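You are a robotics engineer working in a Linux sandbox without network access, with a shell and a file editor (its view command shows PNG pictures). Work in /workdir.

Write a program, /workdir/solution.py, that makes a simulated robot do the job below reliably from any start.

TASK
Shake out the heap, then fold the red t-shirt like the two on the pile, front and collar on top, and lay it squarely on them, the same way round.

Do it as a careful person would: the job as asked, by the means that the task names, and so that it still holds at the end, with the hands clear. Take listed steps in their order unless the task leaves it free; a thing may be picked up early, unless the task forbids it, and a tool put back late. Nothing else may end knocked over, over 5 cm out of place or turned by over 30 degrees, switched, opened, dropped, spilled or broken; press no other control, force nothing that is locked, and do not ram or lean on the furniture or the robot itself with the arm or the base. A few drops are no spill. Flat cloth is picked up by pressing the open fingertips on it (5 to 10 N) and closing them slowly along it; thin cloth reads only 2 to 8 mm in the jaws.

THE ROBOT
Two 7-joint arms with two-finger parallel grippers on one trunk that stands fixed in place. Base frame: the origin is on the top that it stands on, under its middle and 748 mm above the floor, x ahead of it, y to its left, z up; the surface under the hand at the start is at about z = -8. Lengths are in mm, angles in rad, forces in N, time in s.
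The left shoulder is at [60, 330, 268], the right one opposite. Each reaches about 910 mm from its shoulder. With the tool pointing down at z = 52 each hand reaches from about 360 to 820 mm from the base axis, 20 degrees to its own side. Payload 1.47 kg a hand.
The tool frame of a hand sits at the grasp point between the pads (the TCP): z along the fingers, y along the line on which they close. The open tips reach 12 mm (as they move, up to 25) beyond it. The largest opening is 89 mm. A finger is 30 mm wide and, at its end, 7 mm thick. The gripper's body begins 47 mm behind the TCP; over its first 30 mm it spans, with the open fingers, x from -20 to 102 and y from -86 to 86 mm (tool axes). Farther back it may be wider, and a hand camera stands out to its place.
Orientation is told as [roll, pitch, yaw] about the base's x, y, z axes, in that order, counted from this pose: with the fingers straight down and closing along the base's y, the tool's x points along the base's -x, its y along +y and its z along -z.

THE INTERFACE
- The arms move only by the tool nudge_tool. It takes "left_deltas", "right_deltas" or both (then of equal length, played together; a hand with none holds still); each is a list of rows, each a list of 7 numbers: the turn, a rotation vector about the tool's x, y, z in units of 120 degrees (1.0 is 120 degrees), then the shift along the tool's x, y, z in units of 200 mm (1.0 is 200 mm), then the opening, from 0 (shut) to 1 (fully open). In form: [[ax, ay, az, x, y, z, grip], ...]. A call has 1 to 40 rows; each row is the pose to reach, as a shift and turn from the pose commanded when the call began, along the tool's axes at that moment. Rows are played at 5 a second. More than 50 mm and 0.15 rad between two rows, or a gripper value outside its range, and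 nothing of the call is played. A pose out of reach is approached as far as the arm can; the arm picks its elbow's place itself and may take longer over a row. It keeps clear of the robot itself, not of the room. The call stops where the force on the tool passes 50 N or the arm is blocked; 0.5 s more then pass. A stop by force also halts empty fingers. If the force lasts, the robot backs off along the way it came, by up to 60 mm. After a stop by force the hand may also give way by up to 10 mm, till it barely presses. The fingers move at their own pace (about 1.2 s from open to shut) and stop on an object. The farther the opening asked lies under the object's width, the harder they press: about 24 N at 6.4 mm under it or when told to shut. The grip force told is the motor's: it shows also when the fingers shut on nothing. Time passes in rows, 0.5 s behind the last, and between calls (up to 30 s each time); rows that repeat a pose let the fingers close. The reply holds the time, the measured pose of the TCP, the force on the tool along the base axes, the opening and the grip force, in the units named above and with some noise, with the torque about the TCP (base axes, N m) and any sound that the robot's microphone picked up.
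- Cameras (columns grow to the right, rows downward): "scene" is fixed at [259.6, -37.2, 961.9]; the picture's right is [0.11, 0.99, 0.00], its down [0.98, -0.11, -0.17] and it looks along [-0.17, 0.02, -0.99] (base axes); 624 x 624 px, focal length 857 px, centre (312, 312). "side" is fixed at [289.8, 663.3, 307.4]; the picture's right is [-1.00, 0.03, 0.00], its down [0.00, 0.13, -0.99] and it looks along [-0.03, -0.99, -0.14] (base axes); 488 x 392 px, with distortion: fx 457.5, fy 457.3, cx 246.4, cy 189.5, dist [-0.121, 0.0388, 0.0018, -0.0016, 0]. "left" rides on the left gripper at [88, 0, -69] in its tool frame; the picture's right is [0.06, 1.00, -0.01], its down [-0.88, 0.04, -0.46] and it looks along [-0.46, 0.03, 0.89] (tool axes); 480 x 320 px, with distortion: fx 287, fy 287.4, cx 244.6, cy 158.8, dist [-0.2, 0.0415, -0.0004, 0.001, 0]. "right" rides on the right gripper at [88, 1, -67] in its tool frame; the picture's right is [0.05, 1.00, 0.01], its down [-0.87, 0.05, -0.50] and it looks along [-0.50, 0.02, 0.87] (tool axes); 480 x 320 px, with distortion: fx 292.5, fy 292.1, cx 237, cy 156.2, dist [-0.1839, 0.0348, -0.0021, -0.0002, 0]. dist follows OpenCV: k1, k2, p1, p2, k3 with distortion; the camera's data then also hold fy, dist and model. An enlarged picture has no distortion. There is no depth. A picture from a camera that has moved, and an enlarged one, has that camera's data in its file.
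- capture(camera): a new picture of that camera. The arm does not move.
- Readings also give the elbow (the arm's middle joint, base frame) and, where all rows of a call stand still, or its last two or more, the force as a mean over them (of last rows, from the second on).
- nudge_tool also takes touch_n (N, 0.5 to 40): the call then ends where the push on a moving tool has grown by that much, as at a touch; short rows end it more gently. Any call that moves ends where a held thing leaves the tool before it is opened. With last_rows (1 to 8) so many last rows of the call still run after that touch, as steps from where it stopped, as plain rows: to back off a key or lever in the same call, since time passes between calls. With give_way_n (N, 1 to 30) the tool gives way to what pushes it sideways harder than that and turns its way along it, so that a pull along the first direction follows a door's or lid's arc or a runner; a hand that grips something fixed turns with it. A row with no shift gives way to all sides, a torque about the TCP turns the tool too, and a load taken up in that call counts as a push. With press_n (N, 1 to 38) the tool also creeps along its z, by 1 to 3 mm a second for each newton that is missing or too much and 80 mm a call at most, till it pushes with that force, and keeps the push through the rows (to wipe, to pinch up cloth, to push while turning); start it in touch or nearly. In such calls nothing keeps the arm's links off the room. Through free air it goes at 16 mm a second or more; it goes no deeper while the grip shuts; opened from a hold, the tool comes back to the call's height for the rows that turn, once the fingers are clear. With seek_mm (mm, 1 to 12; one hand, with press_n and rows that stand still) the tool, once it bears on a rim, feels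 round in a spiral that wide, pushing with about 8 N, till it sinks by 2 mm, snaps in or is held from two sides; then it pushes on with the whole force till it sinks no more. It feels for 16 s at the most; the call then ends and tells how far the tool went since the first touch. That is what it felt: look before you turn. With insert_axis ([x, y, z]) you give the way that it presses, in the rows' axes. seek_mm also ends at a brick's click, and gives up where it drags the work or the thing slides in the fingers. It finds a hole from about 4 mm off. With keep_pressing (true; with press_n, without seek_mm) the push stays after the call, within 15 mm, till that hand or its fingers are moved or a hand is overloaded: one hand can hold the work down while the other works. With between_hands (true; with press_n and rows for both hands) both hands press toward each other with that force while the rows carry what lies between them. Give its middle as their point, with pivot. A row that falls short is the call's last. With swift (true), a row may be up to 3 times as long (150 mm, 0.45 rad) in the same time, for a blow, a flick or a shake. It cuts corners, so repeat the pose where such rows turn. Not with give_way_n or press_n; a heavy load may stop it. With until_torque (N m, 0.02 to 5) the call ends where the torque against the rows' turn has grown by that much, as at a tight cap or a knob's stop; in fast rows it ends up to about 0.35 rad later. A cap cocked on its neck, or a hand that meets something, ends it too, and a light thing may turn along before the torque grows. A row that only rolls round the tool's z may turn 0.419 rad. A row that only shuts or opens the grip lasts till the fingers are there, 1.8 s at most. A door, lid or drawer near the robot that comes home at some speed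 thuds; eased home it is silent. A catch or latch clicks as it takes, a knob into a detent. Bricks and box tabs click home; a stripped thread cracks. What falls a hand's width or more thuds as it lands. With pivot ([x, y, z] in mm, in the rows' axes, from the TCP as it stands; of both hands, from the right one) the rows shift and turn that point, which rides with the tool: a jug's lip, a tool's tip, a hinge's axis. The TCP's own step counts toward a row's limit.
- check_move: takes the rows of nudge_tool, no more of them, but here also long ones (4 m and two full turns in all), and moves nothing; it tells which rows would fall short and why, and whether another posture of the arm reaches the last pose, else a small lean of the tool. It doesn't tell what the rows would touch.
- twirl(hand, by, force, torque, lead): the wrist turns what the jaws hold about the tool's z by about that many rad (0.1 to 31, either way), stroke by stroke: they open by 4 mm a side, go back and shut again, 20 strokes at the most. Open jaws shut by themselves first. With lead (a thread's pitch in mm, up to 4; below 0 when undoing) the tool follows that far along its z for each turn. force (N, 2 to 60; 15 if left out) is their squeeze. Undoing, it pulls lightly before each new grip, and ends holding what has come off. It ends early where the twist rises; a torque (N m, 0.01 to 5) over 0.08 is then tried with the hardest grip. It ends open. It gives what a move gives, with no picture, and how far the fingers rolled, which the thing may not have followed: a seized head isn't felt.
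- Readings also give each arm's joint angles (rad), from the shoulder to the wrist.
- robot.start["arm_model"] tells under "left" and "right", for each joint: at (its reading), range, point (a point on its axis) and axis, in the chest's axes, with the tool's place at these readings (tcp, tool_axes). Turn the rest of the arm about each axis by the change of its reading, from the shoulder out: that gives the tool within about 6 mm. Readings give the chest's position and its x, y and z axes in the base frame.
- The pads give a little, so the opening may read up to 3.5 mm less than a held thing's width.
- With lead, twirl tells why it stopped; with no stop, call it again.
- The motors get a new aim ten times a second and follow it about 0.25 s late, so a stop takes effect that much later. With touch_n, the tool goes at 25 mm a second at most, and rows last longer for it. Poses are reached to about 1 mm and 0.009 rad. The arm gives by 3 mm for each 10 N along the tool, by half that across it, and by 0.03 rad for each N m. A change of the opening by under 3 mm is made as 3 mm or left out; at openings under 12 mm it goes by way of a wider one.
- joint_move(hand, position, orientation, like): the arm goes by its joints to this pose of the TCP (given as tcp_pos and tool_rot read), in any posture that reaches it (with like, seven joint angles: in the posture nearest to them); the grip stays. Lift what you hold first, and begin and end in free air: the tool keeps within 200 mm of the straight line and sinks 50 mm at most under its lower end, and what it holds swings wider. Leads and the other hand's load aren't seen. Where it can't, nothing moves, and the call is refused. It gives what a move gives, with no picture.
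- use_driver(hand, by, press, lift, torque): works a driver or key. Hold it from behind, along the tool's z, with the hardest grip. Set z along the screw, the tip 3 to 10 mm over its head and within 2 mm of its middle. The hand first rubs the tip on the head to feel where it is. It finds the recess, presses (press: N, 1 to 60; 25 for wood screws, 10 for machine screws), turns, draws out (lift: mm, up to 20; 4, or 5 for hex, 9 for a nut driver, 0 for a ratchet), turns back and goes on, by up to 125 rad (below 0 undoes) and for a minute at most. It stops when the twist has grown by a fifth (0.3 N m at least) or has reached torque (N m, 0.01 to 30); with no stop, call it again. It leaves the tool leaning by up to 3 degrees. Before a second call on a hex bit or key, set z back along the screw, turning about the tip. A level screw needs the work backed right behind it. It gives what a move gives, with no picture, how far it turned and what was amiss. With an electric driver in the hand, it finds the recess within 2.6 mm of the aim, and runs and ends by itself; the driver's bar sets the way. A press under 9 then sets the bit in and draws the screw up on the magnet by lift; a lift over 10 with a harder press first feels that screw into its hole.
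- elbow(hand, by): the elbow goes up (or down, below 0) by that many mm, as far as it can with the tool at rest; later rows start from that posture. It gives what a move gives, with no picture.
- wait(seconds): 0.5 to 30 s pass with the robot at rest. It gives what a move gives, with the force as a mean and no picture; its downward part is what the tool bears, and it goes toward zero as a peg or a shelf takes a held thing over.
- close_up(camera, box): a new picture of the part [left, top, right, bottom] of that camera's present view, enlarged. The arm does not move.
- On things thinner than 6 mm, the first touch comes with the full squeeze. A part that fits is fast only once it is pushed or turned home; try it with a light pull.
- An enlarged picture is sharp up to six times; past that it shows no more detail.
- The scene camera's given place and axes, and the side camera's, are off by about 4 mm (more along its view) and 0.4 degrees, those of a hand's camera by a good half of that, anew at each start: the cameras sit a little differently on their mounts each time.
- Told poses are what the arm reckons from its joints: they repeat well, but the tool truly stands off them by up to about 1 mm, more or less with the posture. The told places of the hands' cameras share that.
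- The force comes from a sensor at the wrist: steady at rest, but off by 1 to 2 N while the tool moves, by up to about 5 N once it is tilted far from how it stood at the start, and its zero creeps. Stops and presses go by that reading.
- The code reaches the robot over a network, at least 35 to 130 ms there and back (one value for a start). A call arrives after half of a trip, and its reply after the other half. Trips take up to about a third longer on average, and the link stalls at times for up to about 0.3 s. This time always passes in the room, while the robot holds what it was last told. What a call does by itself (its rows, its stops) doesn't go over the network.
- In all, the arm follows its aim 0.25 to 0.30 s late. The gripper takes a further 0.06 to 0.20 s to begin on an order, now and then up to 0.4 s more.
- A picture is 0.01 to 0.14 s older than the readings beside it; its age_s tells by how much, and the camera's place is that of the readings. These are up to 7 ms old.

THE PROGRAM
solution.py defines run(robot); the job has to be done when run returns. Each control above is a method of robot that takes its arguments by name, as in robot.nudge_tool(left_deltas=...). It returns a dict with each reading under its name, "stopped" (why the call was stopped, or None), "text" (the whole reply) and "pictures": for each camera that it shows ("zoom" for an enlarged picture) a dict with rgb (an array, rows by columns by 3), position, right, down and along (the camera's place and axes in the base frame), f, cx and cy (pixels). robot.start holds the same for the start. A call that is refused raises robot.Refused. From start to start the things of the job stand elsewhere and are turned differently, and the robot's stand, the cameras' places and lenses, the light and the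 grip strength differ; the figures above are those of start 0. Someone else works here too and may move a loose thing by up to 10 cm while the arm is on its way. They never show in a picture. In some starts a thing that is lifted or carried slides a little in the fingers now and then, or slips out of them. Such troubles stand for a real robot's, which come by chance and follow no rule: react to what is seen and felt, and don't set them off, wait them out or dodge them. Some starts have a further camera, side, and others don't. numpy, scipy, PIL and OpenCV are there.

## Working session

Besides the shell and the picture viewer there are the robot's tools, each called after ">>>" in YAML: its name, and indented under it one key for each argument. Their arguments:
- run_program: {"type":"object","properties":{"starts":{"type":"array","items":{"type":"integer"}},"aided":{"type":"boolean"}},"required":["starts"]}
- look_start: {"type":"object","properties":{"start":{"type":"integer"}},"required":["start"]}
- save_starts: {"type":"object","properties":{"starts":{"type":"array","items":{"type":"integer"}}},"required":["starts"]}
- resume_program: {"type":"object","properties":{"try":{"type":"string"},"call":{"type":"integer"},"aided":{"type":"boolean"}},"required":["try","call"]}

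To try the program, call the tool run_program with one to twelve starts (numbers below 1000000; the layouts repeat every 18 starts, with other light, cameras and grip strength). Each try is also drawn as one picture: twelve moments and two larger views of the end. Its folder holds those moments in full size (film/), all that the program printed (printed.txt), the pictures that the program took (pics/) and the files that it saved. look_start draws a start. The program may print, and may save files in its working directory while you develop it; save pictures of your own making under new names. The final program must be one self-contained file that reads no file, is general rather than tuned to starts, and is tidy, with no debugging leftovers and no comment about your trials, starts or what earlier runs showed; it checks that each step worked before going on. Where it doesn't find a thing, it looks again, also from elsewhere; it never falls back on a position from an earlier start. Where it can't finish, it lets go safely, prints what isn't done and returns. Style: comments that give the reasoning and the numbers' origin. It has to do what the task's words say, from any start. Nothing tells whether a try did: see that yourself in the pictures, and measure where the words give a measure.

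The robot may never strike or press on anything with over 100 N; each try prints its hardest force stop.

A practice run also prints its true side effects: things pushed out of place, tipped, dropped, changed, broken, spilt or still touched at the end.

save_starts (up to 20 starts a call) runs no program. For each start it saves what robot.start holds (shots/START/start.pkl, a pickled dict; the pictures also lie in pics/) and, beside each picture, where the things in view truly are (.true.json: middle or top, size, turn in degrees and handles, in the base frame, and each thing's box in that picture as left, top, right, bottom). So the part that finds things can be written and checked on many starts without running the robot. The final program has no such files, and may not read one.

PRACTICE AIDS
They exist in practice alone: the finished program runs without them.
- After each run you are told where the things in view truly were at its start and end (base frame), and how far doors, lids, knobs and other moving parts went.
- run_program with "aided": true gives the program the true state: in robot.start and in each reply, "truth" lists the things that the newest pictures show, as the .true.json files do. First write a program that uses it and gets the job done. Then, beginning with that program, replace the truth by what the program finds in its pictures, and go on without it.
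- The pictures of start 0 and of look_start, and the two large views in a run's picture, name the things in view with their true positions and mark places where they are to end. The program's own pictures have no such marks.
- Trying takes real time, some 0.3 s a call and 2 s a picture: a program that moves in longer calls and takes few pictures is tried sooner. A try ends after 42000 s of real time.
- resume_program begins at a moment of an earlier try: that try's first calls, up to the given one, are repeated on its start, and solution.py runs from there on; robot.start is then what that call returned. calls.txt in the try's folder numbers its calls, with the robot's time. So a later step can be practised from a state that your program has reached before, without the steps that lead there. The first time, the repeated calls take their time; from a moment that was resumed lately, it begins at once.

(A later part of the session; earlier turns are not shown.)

```bash
cd /workdir && cat e5.py
```

```text
class Room:
    def cost(self, balls):
        return excess((balls[..., 0] + BALL_RADII).max(-1) - 690, 12) + excess(-140 - (balls[..., 0] - BALL_RADII).min(-1), 15)

class Grip:
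    def __init__(self, edge, out, bite, gap=8):
        self.out, self.opening = out, bite + gap
        self.middle = edge + out * (gap - bite) / 2; self.held = edge - out * (bite - 3); self.jaw = angle_of(out)
    def stations(self, z):
        return [Station(self.middle, z, self.jaw, self.opening, pressing=True)]

class W:
    def __init__(s, robot):
        s.robot = robot; s.arms = Arms(robot); s.room = Room(); s.zt = -3.3
    def park(s, h): return np.array([290, 470 * SIDE[h], 330, np.clip(s.arms.pose[h][3], PI + .55 * SIDE[h] - 2.2, PI + .55 * SIDE[h] + 2.2), 0, 0, FULL_OPEN])
    def look(s, c, tag, z=None):
        s.robot.tag = tag
        h = 'left' if c[1] > 0 else 'right'
        q = np.array([c[0] - 15, c[1], 490, PI, -.42, 0, FULL_OPEN])
        s.arms.move({OTHER[h]: [s.park(OTHER[h])]}, 120, True)
        s.arms.move({h: [q]}, 120, True)
        p = s.robot.capture(camera=h)['pictures'][h]
        s.robot.close_up(camera=h, box=[75, 20, 405, 240])
        g = Grid(c, 330); return Outline(g, red_cloth(*g.view(p, s.zt + 4 if z is None else z), 1.))
    def plan(s, tracks):
        plans = plan_tracks(tracks, s.room)
        s.robot.say('plan', [round(c, 1) for c, _ in plans], {h: p[[0, -1]].round(2).tolist() for h, p in plans[0][1].items()})
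        return plans[0][1]
    def pinch(s, plan, grips, press=7):
        A = s.arms
        st = {h: p[0] for h, p in plan.items()}
        G = {h: min(grips, key=lambda g: norm(g.middle - st[h][:2])) for h in st}
        pk = {h: s.park(h) for h in HANDS}
        for h in st: pk[h][3] = st[h][3] + wrap(angle_of(pk[h][:3] - SHOULDER[h]) - angle_of(st[h][:3] - SHOULDER[h]))
        A.move({h: [pk[h]] for h in HANDS}, 120, True)
        A.move({h: [shifted(q, up=130)] for h, q in st.items()}, 100, True)
        A.can({h: list(p) for h, p in plan.items()})
        A.move({h: [shifted(q, up=20), shifted(q, up=4)] for h, q in st.items()})
        rows = {}
        for h, q in st.items():
            q = A.pose[h]; d = G[h].held - G[h].middle
            rows[h] = [q] * 4 + [shifted(q, d * k, opening=q[6] * (1 - k)) for k in (.25, .5, .75, 1, 1)]
        A.play(rows, press_n=press)
        s.robot.say(A.reading['text'].split('chest axes')[1][60:], A.reading['stopped'])
    def release(s, d, w=40, sweep=30):
        A = s.arms
        A.move({h: [shifted(A.pose[h], v * 3, opening=w * .6), shifted(A.pose[h], v * 8, opening=w), shifted(A.pose[h], v * 16, opening=w), shifted(A.pose[h], v * (10 + sweep), 2, opening=w), shifted(A.pose[h], v * (25 + sweep), 40, opening=w), shifted(A.pose[h], v * (25 + sweep), 120, opening=w)] for h, v in d.items()})
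    def lay(s, grips, span, hang, tail, d, shake, z0=None, lean=0., turn=None, zend=6, press=7, zp=0):
        """tail: where the hanging end is to lie"""
        z0 = s.zt if z0 is None else z0
        mid = np.mean([g.held for g in grips], 0); ac = left_of(d)
        if len(grips) == 2:
            v = grips[0].held - grips[1].held
            if turn is None: turn = wrap(angle_of(ac) - angle_of(v), PI)
            ac = heading(angle_of(v) + turn)
        tracks = []
        for g, k in zip(grips, (1, -1)):
            o = ac * k * span / 2; j = g.jaw + turn
            up = mid - np.mean([x.out for x in grips], 0) * hang * .6
            tracks.append(g.stations(s.zt + zp) + [Station(g.held * .8 + .2 * (up + g.held - mid), s.zt + hang * .3, g.jaw), Station(up + (o if abs(turn) < .8 else g.held - mid), z0 + hang + 45, j if abs(turn) < .8 else g.jaw), Station(tail - 25 * d + o, z0 + hang + 22, j),
                Station(tail + 45 * d + o, z0 + hang - 25, j), Station(tail + (hang - 15) * d + o, z0 + zend + 18, j, lean=lean * d), Station(tail + (hang + 3) * d + o, z0 + zend, j, lean=lean * d)])
        plan = s.plan(tracks); s.pinch(plan, grips, press); A = s.arms
        A.move({h: p[1:3] for h, p in plan.items()})
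        if shake: A.move({h: [shifted(p[2], up=z) for z in (70, 0, 70, 0)] for h, p in plan.items()}, 140, True)
        dist = max(norm(p[3, :3] - p[2, :3]) for p in plan.values())
        A.move({h: p[3:4] for h, p in plan.items()}, max(dist / 5.4, 1) if dist < 200 else dist / 10.9)
        s.robot.tag = 'hang%d' % hang
        if hang < 250: s.robot.capture(camera='side'); s.robot.capture(camera=list(plan)[0])
        A.move({h: p[4:] for h, p in plan.items()}, [30, 40, 14])
        s.release({h: d for h in plan}, max(40, grips[0].opening), grips[0].opening)
    def fold(s, grips, targets, d, zend=8, lean=.5, zp=0):
        tracks = []
        for g, t in zip(grips, targets):
            r = norm(t - g.held) / 2
            tracks.append(g.stations(s.zt + zp) + [Station(g.held + (t - g.held) * (1 - np.cos(a)) / 2, s.zt + zend * a / PI + .75 * r * np.sin(a), g.jaw, lean=lean * d * a / PI) for a in np.linspace(0, PI, 6)[1:]])
        plan = s.plan(tracks); s.pinch(plan, grips)
        s.arms.move({h: p[1:] for h, p in plan.items()}, 32)
        s.release({h: d for h in plan})

def run(robot):
    v = variant(robot); robot = Logged(robot); w = W(robot); zt = w.zt; X = np.array([1., 0])
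    sides, half, carry, bite = [('2', '2hem', '1fold', 35), ('2', '2hem', '1side', 35), ('2', '2hem', '2fold', 35), ('2', '2top', '1fold', 35), ('2', '2top', '1side', 35), ('2', '2top', '2fold', 35),
        ('sl', '1hem', '1fold', 60), ('hem', '1hem', '1fold', 35), ('2', '1hem', '1fold', 60), ('2', '2hem', '2collar', 35), ('sl', '2top', '1fold', 60), ('hem', '2top', '1side', 60)][v]
    T = robot.truth['red t-shirt']
    A, B = np.array(T['corners'][1][:2]), np.array(T['corners'][3][:2])
    th = angle_of(B - A) - np.arctan2(227, -99)
    ia, ib = th + np.radians(126.6), th + np.radians(-13)
    yc = -60
    w.lay([Grip(A, -heading(ia - PI / 4), 38, 2), Grip(B, -heading(ib - PI / 4), 38, 2)], 405, 285, np.array([530, yc]), -X, True)
    b = find_body(w.look([390, yc], 'laid1'), 250, 400)
    G = [Grip(b.corners[k] - k * 16 * b.across, -b.up, 24) for k in (1, -1)]
    w.lay(G, b.width - 30, 412, np.array([170, yc]), X, v % 2)
    b = find_body(w.look([390, yc], 'laid2'), 250, 400); robot.say('body', b.hem, b.up, b.width, b.length)
    f = 90
    for k in (1, -1):
        al = b.top(np.array([k * .56 * b.width]))[0] - 14
        e = b.at(al, k * b.outline.reach(b.at(al), k * b.across))
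        G = [Grip(e, k * b.across, 32), Grip(b.corners[k] + 17 * b.up, k * b.across, 24)]
        Tg = [g.held - k * b.across * (2 * (k * (g.held - b.hem) @ b.across - f) - 6) for g in G]
        for idx in {'2': [[0, 1]], 'sl': [[0], [1]], 'hem': [[1], [0]]}[sides]:
            w.fold([G[i] for i in idx], [Tg[i] for i in idx], -k * b.across)
    o = w.look([390, yc], 'sides'); s = find_body(o, 150, 260) or b; robot.say('strip', s.hem, s.up, s.width, s.length, s is b)
    sh = float(np.mean(s.top(np.array([-80, 80]))))
    if half == '2top':
        G = [Grip(s.at(s.top(np.array([k * 72.]))[0], k * 72.), s.up, 30) for k in (1, -1)]
        w.fold(G, [g.held - s.up * (2 * ((g.held - s.hem) @ s.up - sh / 2) - 8) for g in G], -s.up, 14, zp=2)
    else:
        G = [Grip(s.at(-o.reach(s.at(0., k), -s.up), k), -s.up, 28) for k in ((70., -70.) if half == '2hem' else (0.,))]
        w.fold(G, [g.held - s.up * (2 * ((g.held - s.hem) @ s.up - sh / 2) + 12) for g in G], s.up, 14, zp=2)
    o = w.look([390, yc], 'half', zt + 12)
    up = -s.up if half == '2top' else s.up; flip = half != '2top'
    pu = heading(np.radians(4)); pc = np.array([365., 287.]); ac = left_of(up)
    c = o.middle + up * (o.reach(o.middle, up) - o.reach(o.middle, -up)) / 2
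    out = {'fold': -up, 'side': ac * np.sign(ac[1]), 'collar': up}[carry[1:]]
    if 'side' in carry: turn = wrap(angle_of(pu) - angle_of(up))
    else: turn = wrap(angle_of(pu) - angle_of(up) + PI * flip)
    if carry[0] == '2' and abs(turn) > 2: turn = wrap(turn + PI)
    d = heading(angle_of(out) + turn + PI * flip)
    G = [Grip(c + left_of(out) * k + out * o.reach(c + left_of(out) * k, out), out, bite, 12) for k in ((72., -72.) if carry[0] == '2' else (0.,))]
    ln = o.reach(c, out) + o.reach(c, -out); robot.say('packet', c, ln, o.reach(c, left_of(out)) + o.reach(c, -left_of(out)))
    w.lay(G, 144 * (len(G) - 1), ln - bite, pc - d * ln / 2, d, False, z0=34, lean=.5 * flip, turn=turn, zend=10, zp=5)
    w.look(pc, 'final', 45)
    print(v, time.time() - robot.t0)
```

```bash
cd /workdir && cat e7.py && cat devlog.py && cat t4.py && cat show.py && cat fake.py && cat data.py
```

```text
import pickle
class Room:
    def cost(self, balls, spare=0):
        return limit((balls[..., 0] + BALL_RADII).max(-1) - 540, 30) + limit(-150 - (balls[..., 0] - BALL_RADII).min(-1), 40)
PARK = {h: np.array([270, 540 * SIDE[h], 380, PI + .8 * SIDE[h], 0, 0, FULL_OPEN]) for h in HANDS}
HEAPS = np.array([(292,-71),(157,69),(357,120),(327,-50),(355,-35),(367,34),(376,-197),(328,-42),(196,151),(286,184),(178,-176),(363,-182),(386,-13),(290,210),(337,6),(290,-100),(324,-171),(269,-62)], float)
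PILES = np.array([(295,369),(368,-347),(318,461),(335,297),(354,171),(419,327),(263,139),(330,300),(286,-213),(177,-125),(156,158),(269,92),(376,313),(148,537),(317,232),(350,300),(382,202),(341,252)], float)
BATCH = 0
def run(robot):
    A = Arms(robot); room = Room(); out = {}; truth = {}; eye = {}
    for h in HANDS:
        p = robot.start['pictures'][h]; ax = tool_axes(A.pose[h]); eye[h] = ((p['position'] - np.array(robot.start[h + '_tcp_pos'])) @ ax, p['along'] @ ax)
    def view_pose(h, middle, height, yaw):
        pose = np.array([0, 0, 0, yaw, 0, 0, FULL_OPEN]); g = (tool_axes(pose) @ eye[h][1])[:2]
        pose[4:6] = np.arcsin(norm(g)) * unit(g); ax = tool_axes(pose)
        pose[:3] = [*middle, height] - ax @ eye[h][0] - tcp_offset(pose, ax); return pose
    def cap(h, tag):
        r = robot.capture(camera=h); truth.update({t['name']: t for t in r['truth']}); out[tag] = r['pictures'][h]; return out[tag]
    def zoom(h, p, c, half, tag):
        u = project(p, np.array(c, float)); r = half * p['f'] / (p['position'][2] - c[2])
        out[tag] = robot.close_up(camera=h, box=np.clip([u[0] - 1.5 * r, u[1] - r, u[0] + 1.5 * r, u[1] + r], 0, [480, 320] * 2).astype(int).tolist())['pictures']['zoom']
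    def look(c, height):
        opts = [(h, Choices(h, np.array([view_pose(h, c, height, angle_of(c - SHOULDER[h][:2]) + y) for y in np.arange(.3, 6, .25)]), 0., room, 30)) for h in HANDS]
        h, o = min(opts, key=lambda o: o[1].cost[0] + norm(c - SHOULDER[o[0]][:2]) / 1000)
        A.reach(OTHER[h], PARK[OTHER[h]]); A.reach(h, o.poses[0]); out.setdefault('log', []).append((h, o.cost[0], o.poses[0])); return h
    for h in HANDS: A.reach(h, view_pose(h, [310, 210 * SIDE[h]], 700, PI))
    for h in HANDS: cap(h, 'survey_' + h)
    for h in HANDS: A.reach(h, view_pose(h, [250, 560 * SIDE[h]], 620, PI + .6 * SIDE[h])); cap(h, 'outer_' + h)
    g = Grid([300, 0], [300, 400], 2.); ms = [m for m in (red_cloth(*g.view(out['survey_' + h], 25), 2.) for h in HANDS) if m is not None]
    hc = Outline(g, max(ms, key=np.sum)).middle
    n = int(np.argmin(norm(HEAPS - hc) + 1e4 * (np.arange(18) // 9 != BATCH))); out['n'] = n
    c = PILES[n]; h = look(c, 500); zoom(h, cap(h, 'pile'), [*c, 30], 170, 'pileZ')
    A.move({h: [shifted(A.pose[h], [0, -140 * SIDE[h]])]}); zoom(h, cap(h, 'pile2'), [*c, 30], 170, 'pile2Z')
    c = hc; h = look(c, 640); zoom(h, cap(h, 'heap'), [*c, 0], 200, 'heapZ')
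    out['truth'] = truth; pickle.dump(out, open('out.pkl', 'wb'))
import time, pickle, sys
KEYS = [[317.5, 43.1, 369.3], [318.6, 35.2, 369.7], [530.5, 82.3, 351.5], [318.6, 32.6, 369.6], [388.0, 49.8, 293.1], [378.1, 100.6, 350.2], [383.2, 79.9, 311.7], [387.5, 56.4, 282.2], [383.7, 73.4, 337.6], [446.0, 124.6, 270.8], [317.5, 43.7, 369.5], [376.6, 109.9, 342.5]]
def variant(robot): return int(np.argmin(np.linalg.norm(np.array(KEYS) - robot.start['left_tcp_pos'], axis=1)))
class Logged:
    def __init__(s, robot):
        s.r = robot; s.start = robot.start; s.Refused = robot.Refused; s.t0 = time.time(); s.f = open('log.txt', 'w'); s.pics = []; s.tag = ''
        s.truth = {t['name']: t for t in robot.start.get('truth', [])}
        np.set_printoptions(precision=2, suppress=True, linewidth=200)
    def say(s, *a): print(*a, file=s.f, flush=True)
    def __getattr__(s, name):
        def call(**kw):
            f = sys._getframe(1); who = []
            while f and f.f_code.co_name != 'run': who.append(f.f_code.co_name); f = f.f_back
            who = '<'.join(w for w in who if w not in ('play', 'move', '<genexpr>', '<lambda>'))[:40]
            try: l = getattr(s.r, name)(**kw)
            except s.Refused as e:
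                s.say('REFUSED', name, who, e); raise
            s.truth.update({t['name']: t for t in l.get('truth', [])})
            if name == 'check_move': s.say('   check', who, l['text'][:260])
            elif l.get('pictures'):
                p = dict(next(iter(l['pictures'].values()))); p['tag'] = s.tag + '_' + kw['camera'] + ('Z' if name == 'close_up' else ''); p['truth'] = dict(s.truth); p['who'] = who
                t = s.truth.get('red t-shirt', {})
                s.say('   pic', len(s.pics), p['tag'], who, {k: t[k] for k in ('own_corners', 'neck', 'lies_open', 'top_z') if k in t})
                s.pics.append(p); pickle.dump(s.pics, open('pics.pkl', 'wb'))
            else:
                hs = [h for h in HANDS if h + '_deltas' in kw or kw.get('hand') == h]
                s.say(f"[{time.time()-s.t0:.0f}s t={l['t']:.1f}] {who}", (l['stopped'] or '')[:100], *[f"| {h[0]} {np.round(l[h+'_tcp_pos']).astype(int)} F{l[h+'_force']} w{l[h+'_gripper_width']} el{np.round(l[h+'_elbow']).astype(int)} j7 {l[h+'_joint angles'][6]:.1f}" for h in hs], *[x[:200] for x in l['text'].split('\n') if 'short' in x])
            return l
        return call
from data import *; from parts import *; import time,sys
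from multiprocessing import Pool
np.set_printoptions(precision=0,suppress=True,linewidth=200)
RO=pickle.load(open('tmp/rooms.pkl','rb'))
def f(n):
    t=time.time(); r=RO[n]; c,st=plan_stacking(r); s=f'{n} stack {c:.0f} {np.array(st[0])} {st[1:]} {time.time()-t:.0f}s'
    p=D[n]['heapZ'] if n in D else OLD[9][0]; g=Grid(HEAPS[n],330); o=Outline(g,red_cloth(*g.view(p,ZT[n]+4),1.)); G=corner_pairs(o,[])[0]
    c,tr=plan_opening(G,320,430,r); a,b=[np.mean([t[k].pose[:2] for t in tr],0) for k in (-6,-3)]; up=unit(b-a)
    s+=f' | tips {norm(G[0].middle-G[1].middle):.0f} open {c:.0f} {a} {np.degrees(angle_of(up)):.0f} {time.time()-t:.0f}s'
    G=[Grip(a-10*up+k*143*left_of(up),-up,24,8) for k in (1,-1)]
    c,pl,tr=plan_spreading(G,False,320,430,st,r)
    s+=f' | spread {c:.0f} (lay {best_cost(tr,r):.0f} fold {folding_cost(*pl,320,430,st,r):.0f} margin {r.margin(figure(SHIRT_SHAPE,*pl,320,430)).min():.0f}) {pl[0]} {np.degrees(angle_of(pl[1])):.0f} {time.time()-t:.0f}s'
    print(s,flush=True)
if __name__=='__main__': Pool(2).map(f,[int(a) for a in sys.argv[1:]] or range(18),1)
import sys,pickle,glob,cv2,numpy as np
from geo import *; from mont import mont
run,tags,cols,w=sys.argv[1],sys.argv[2].split(','),int(sys.argv[3]),int(sys.argv[4])
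box=eval(sys.argv[5]) if len(sys.argv)>5 else None
ims=[]
for d in sorted(glob.glob(f'runs/{run}'),key=lambda d:int(d.split('start')[1].split('_')[0])):
    for p in pickle.load(open(d+'/pics.pkl','rb')):
        if any(p['tag'].startswith(t) for t in tags):
            im=ortho(p,box[4] if len(box)>4 else 0,*box[:4],res=(box[3]-box[2])/w) if box else cv2.resize(p['rgb'],(w,w*p['rgb'].shape[0]//p['rgb'].shape[1]),interpolation=cv2.INTER_AREA)
            im=np.ascontiguousarray(im[...,::-1]); cv2.putText(im,d.split('start')[1]+' '+p['tag'],(3,14),0,.5,(255,255,255),1); ims.append(im)
cv2.imwrite('tmp/a.png',mont(ims,cols))
# dry run: a robot that reaches every row and replays saved pictures
import pickle,sys,numpy as np,runpy,os
from scipy.spatial.transform import Rotation as Rot
class Fake:
    class Refused(Exception): pass
    def __init__(s,start,pics):
        s.start=start; s.l=dict(start); s.pics=pics
    def nudge_tool(s,swift=False,**kw):
        l=dict(s.l); l['pictures']={}; l.pop('truth',None)
        for h,sd in (('left',1),('right',-1)):
            if h+'_deltas' not in kw: continue
            r=np.array(kw[h+'_deltas']); assert len(r)<=40
            R=Rot.from_euler('xyz',l[h+'_tool_rot']).as_matrix()*[-1,1,-1]
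            rr=np.vstack([np.zeros(7),r]); q=Rot.from_rotvec(rr[:,:3]*np.radians(120))
            assert np.linalg.norm(np.diff(rr[:,3:6],axis=0),axis=1).max()*200<=(150 if swift else 50) and (q[:-1].inv()*q[1:]).magnitude().max()<=(.45 if swift else .15)
            l[h+'_tcp_pos']=list(l[h+'_tcp_pos']+R@r[-1,3:6]*200); R=R@q[-1].as_matrix()*[-1,1,-1]
            l[h+'_tool_rot']=list(Rot.from_matrix(R).as_euler('xyz')); l[h+'_gripper_width']=max(4,r[-1,6]*88.8)
            p=l[h+'_tcp_pos']+247*R[:,2]; j=list(l[h+'_joint angles']); j[6]=sd*((np.arctan2(R[1,0],R[0,0])-np.arctan2(p[1]-330*sd,p[0]-60))%(2*np.pi)-np.pi); l[h+'_joint angles']=j
        l['t']+=.2*len(r)+.6; s.l=l; return l
    def check_move(s,**kw): return {'text':'ok'}
    def capture(s,camera): return {'pictures':{camera:s.pics[0]}}
    def close_up(s,camera,box):
        p=s.pics[0]
        if len(s.pics)>1: s.pics.pop(0)
        return {'pictures':{'zoom':p}}
if __name__=='__main__':
    import json
    st=pickle.load(open(f'shots/{sys.argv[1]}/start.pkl','rb')); st['truth']=json.load(open(f'shots/{sys.argv[1]}/pics/000_scene.true.json'))['things']
    pics=[p for p in pickle.load(open('runs/008_start183/pics.pkl','rb')) if p['tag'].startswith('laid')]
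    m=runpy.run_path('solution.py'); os.chdir('tmp'); m['run'](Fake(st,pics))
import pickle,glob
D={}
for d in glob.glob('/workdir/runs/01[23]_start*/out.pkl'):
    o=pickle.load(open(d,'rb')); D[o['n']]=o
D=dict(sorted(D.items()))
ZT={0:-8,1:-.3,2:-8.3,3:-3.3,4:-9.3,5:-.7,6:-4.3,7:-2.8,8:-7.8,9:-2.8,10:-4.3,11:-4.3,12:-7.3,13:-4.3,14:-9.3,15:-2.3,16:-.3,17:-8.3}
import numpy as np
PILES = np.array([(295,369),(368,-347),(318,461),(371,284),(354,171),(419,327),(263,139),(294,311),(286,-213),(177,-125),(156,158),(269,92),(376,313),(148,537),(317,232),(341,303),(382,202),(341,252)], float)
HEAPS = np.array([(292,-71),(157,69),(357,120),(327,-50),(355,-35),(367,34),(376,-197),(328,-42),(196,151),(286,184),(178,-176),(363,-182),(386,-13),(290,210),(337,6),(275,-99),(324,-171),(269,-62)], float)
DIRS=[57,-178,7,4,5,-32,-92,2,176,99,0,-3,37,-10,40,0,13,-62]
OLD={n:pickle.load(open(f'/workdir/runs/006_start{n}/out.pkl','rb'))['pics'] for n in (1,4,6,8,9,10,13,15)}
```

```bash
cd /workdir && cat geo.py mont.py t3.py; ls runs | head -80 | tr '\n' ' '; python3 show.py '009_start39' laid1_right,laid1_left,laid2,sides,half,final,hang 4 400
```

```text
import numpy as np, cv2
def project(p, P):
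    d = np.asarray(P, float) - p['position']
    z = d @ p['along']; x = d @ p['right'] / z; y = d @ p['down'] / z
    if 'dist' in p:
        k1, k2, p1, p2, k3 = p['dist']; r = x * x + y * y; s = 1 + r * (k1 + r * (k2 + r * k3))
        x, y = x * s + 2 * p1 * x * y + p2 * (r + 2 * x * x), y * s + p1 * (r + 2 * y * y) + 2 * p2 * x * y
    uv = np.stack([p['cx'] + p['f'] * x, p['cy'] + p.get('fy', p['f']) * y], -1)
    uv[z < 1] = -1e4
    return uv
def ortho(p, z, x0=-200, x1=900, y0=-800, y1=800, res=2.):
    X, Y = np.meshgrid(np.arange(x1, x0, -res), np.arange(y1, y0, -res), indexing='ij')
    uv = project(p, np.stack([X, Y, X * 0 + z], -1)).astype(np.float32)
    return cv2.remap(p['rgb'], uv[..., 0] - .5, uv[..., 1] - .5, cv2.INTER_LINEAR)
import sys,cv2,numpy as np
def mont(ims,cols,w=None):
    if w: ims=[cv2.resize(i,(w,int(i.shape[0]*w/i.shape[1])),interpolation=cv2.INTER_AREA) for i in ims]
    H=max(i.shape[0] for i in ims);W=max(i.shape[1] for i in ims)
    rows=(len(ims)+cols-1)//cols
    o=np.zeros((rows*H,cols*W,3),np.uint8)
    for k,i in enumerate(ims):
        o[k//cols*H:k//cols*H+i.shape[0],k%cols*W:k%cols*W+i.shape[1]]=i
    return o
if __name__=='__main__':
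    out,cols,w=sys.argv[1],int(sys.argv[2]),int(sys.argv[3])
    ims=[]
    for f in sys.argv[4:]:
        i=cv2.imread(f)
        i=cv2.resize(i,(w,int(i.shape[0]*w/i.shape[1])),interpolation=cv2.INTER_AREA)
        cv2.putText(i,'/'.join(f.split('/')[-3:]).replace('pics/','').replace('.png','')[-28:],(3,12),0,0.4,(255,255,255),1)
        ims.append(i)
    cv2.imwrite(out,mont(ims,cols))
from data import *; from parts import *; import time; from mont import mont
ims=[]; RO={}
for n,o in list(D.items())+[(9,None)]:
    t=time.time(); P=[o['survey_left'],o['survey_right']] if o else OLD[9][:2]; r=Room(); r.level=-5; r.survey(P); g=r.grid
    Y=[]
    for p in P:
        rgb,seen=g.view(p,25); Y.append(yellowest(g,rgb,seen&r.on_bench(g.places())))
    r.set_pile(find_pile(o['pileZ'] if o else P[1],ZT[n]+27,PILES[n]),ZT[n]+35); r.level=ZT[n]; RO[n]=r
    print(n,round(float(np.degrees(angle_of(r.ahead))),1),r.depth,[(int(s),int(norm(c-PILES[n]))) for s,c in Y],end=' | ')
    a,sa=g.view(P[0],0); b,sb=g.view(P[1],0); y=g.places()[...,1]; m=r.margin(g.places())<0
    im=np.where((y>0)[...,None],a*sa[...,None],b*sb[...,None]); im[m]=im[m]*.5+[0,30,110]; im[...,1]=np.maximum(im[...,1],r.heights*.9)
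    im=im.astype(np.uint8)[::-1,420:30:-1,::-1].copy(); cv2.putText(im,str(n),(3,14),0,.5,(255,255,255),1); ims.append(im)
cv2.imwrite('tmp/a.png',mont([ims[i] for i in (0,2,4,7,9,11,12,17)],4)); pickle.dump(RO,open('tmp/rooms.pkl','wb'))
003_start0 004_start0 005_start0 005_start2 005_start3 006_start1 006_start10 006_start13 006_start15 006_start4 006_start6 006_start8 006_start9 008_start111 008_start129 008_start147 008_start165 008_start183 008_start201 008_start21 008_start3 008_start39 008_start57 008_start75 008_start93 009_start111 009_start129 009_start147 009_start165 009_start183 009_start201 009_start21 009_start3 009_start39 009_start57 009_start75 009_start93 010_start6 011_start28 012_start18 012_start19 012_start20 012_start21 012_start22 012_start23 012_start24 012_start25 012_start26 013_start10 013_start13 013_start27 013_start29 013_start30 013_start32 013_start33 013_start34 013_start35 
```

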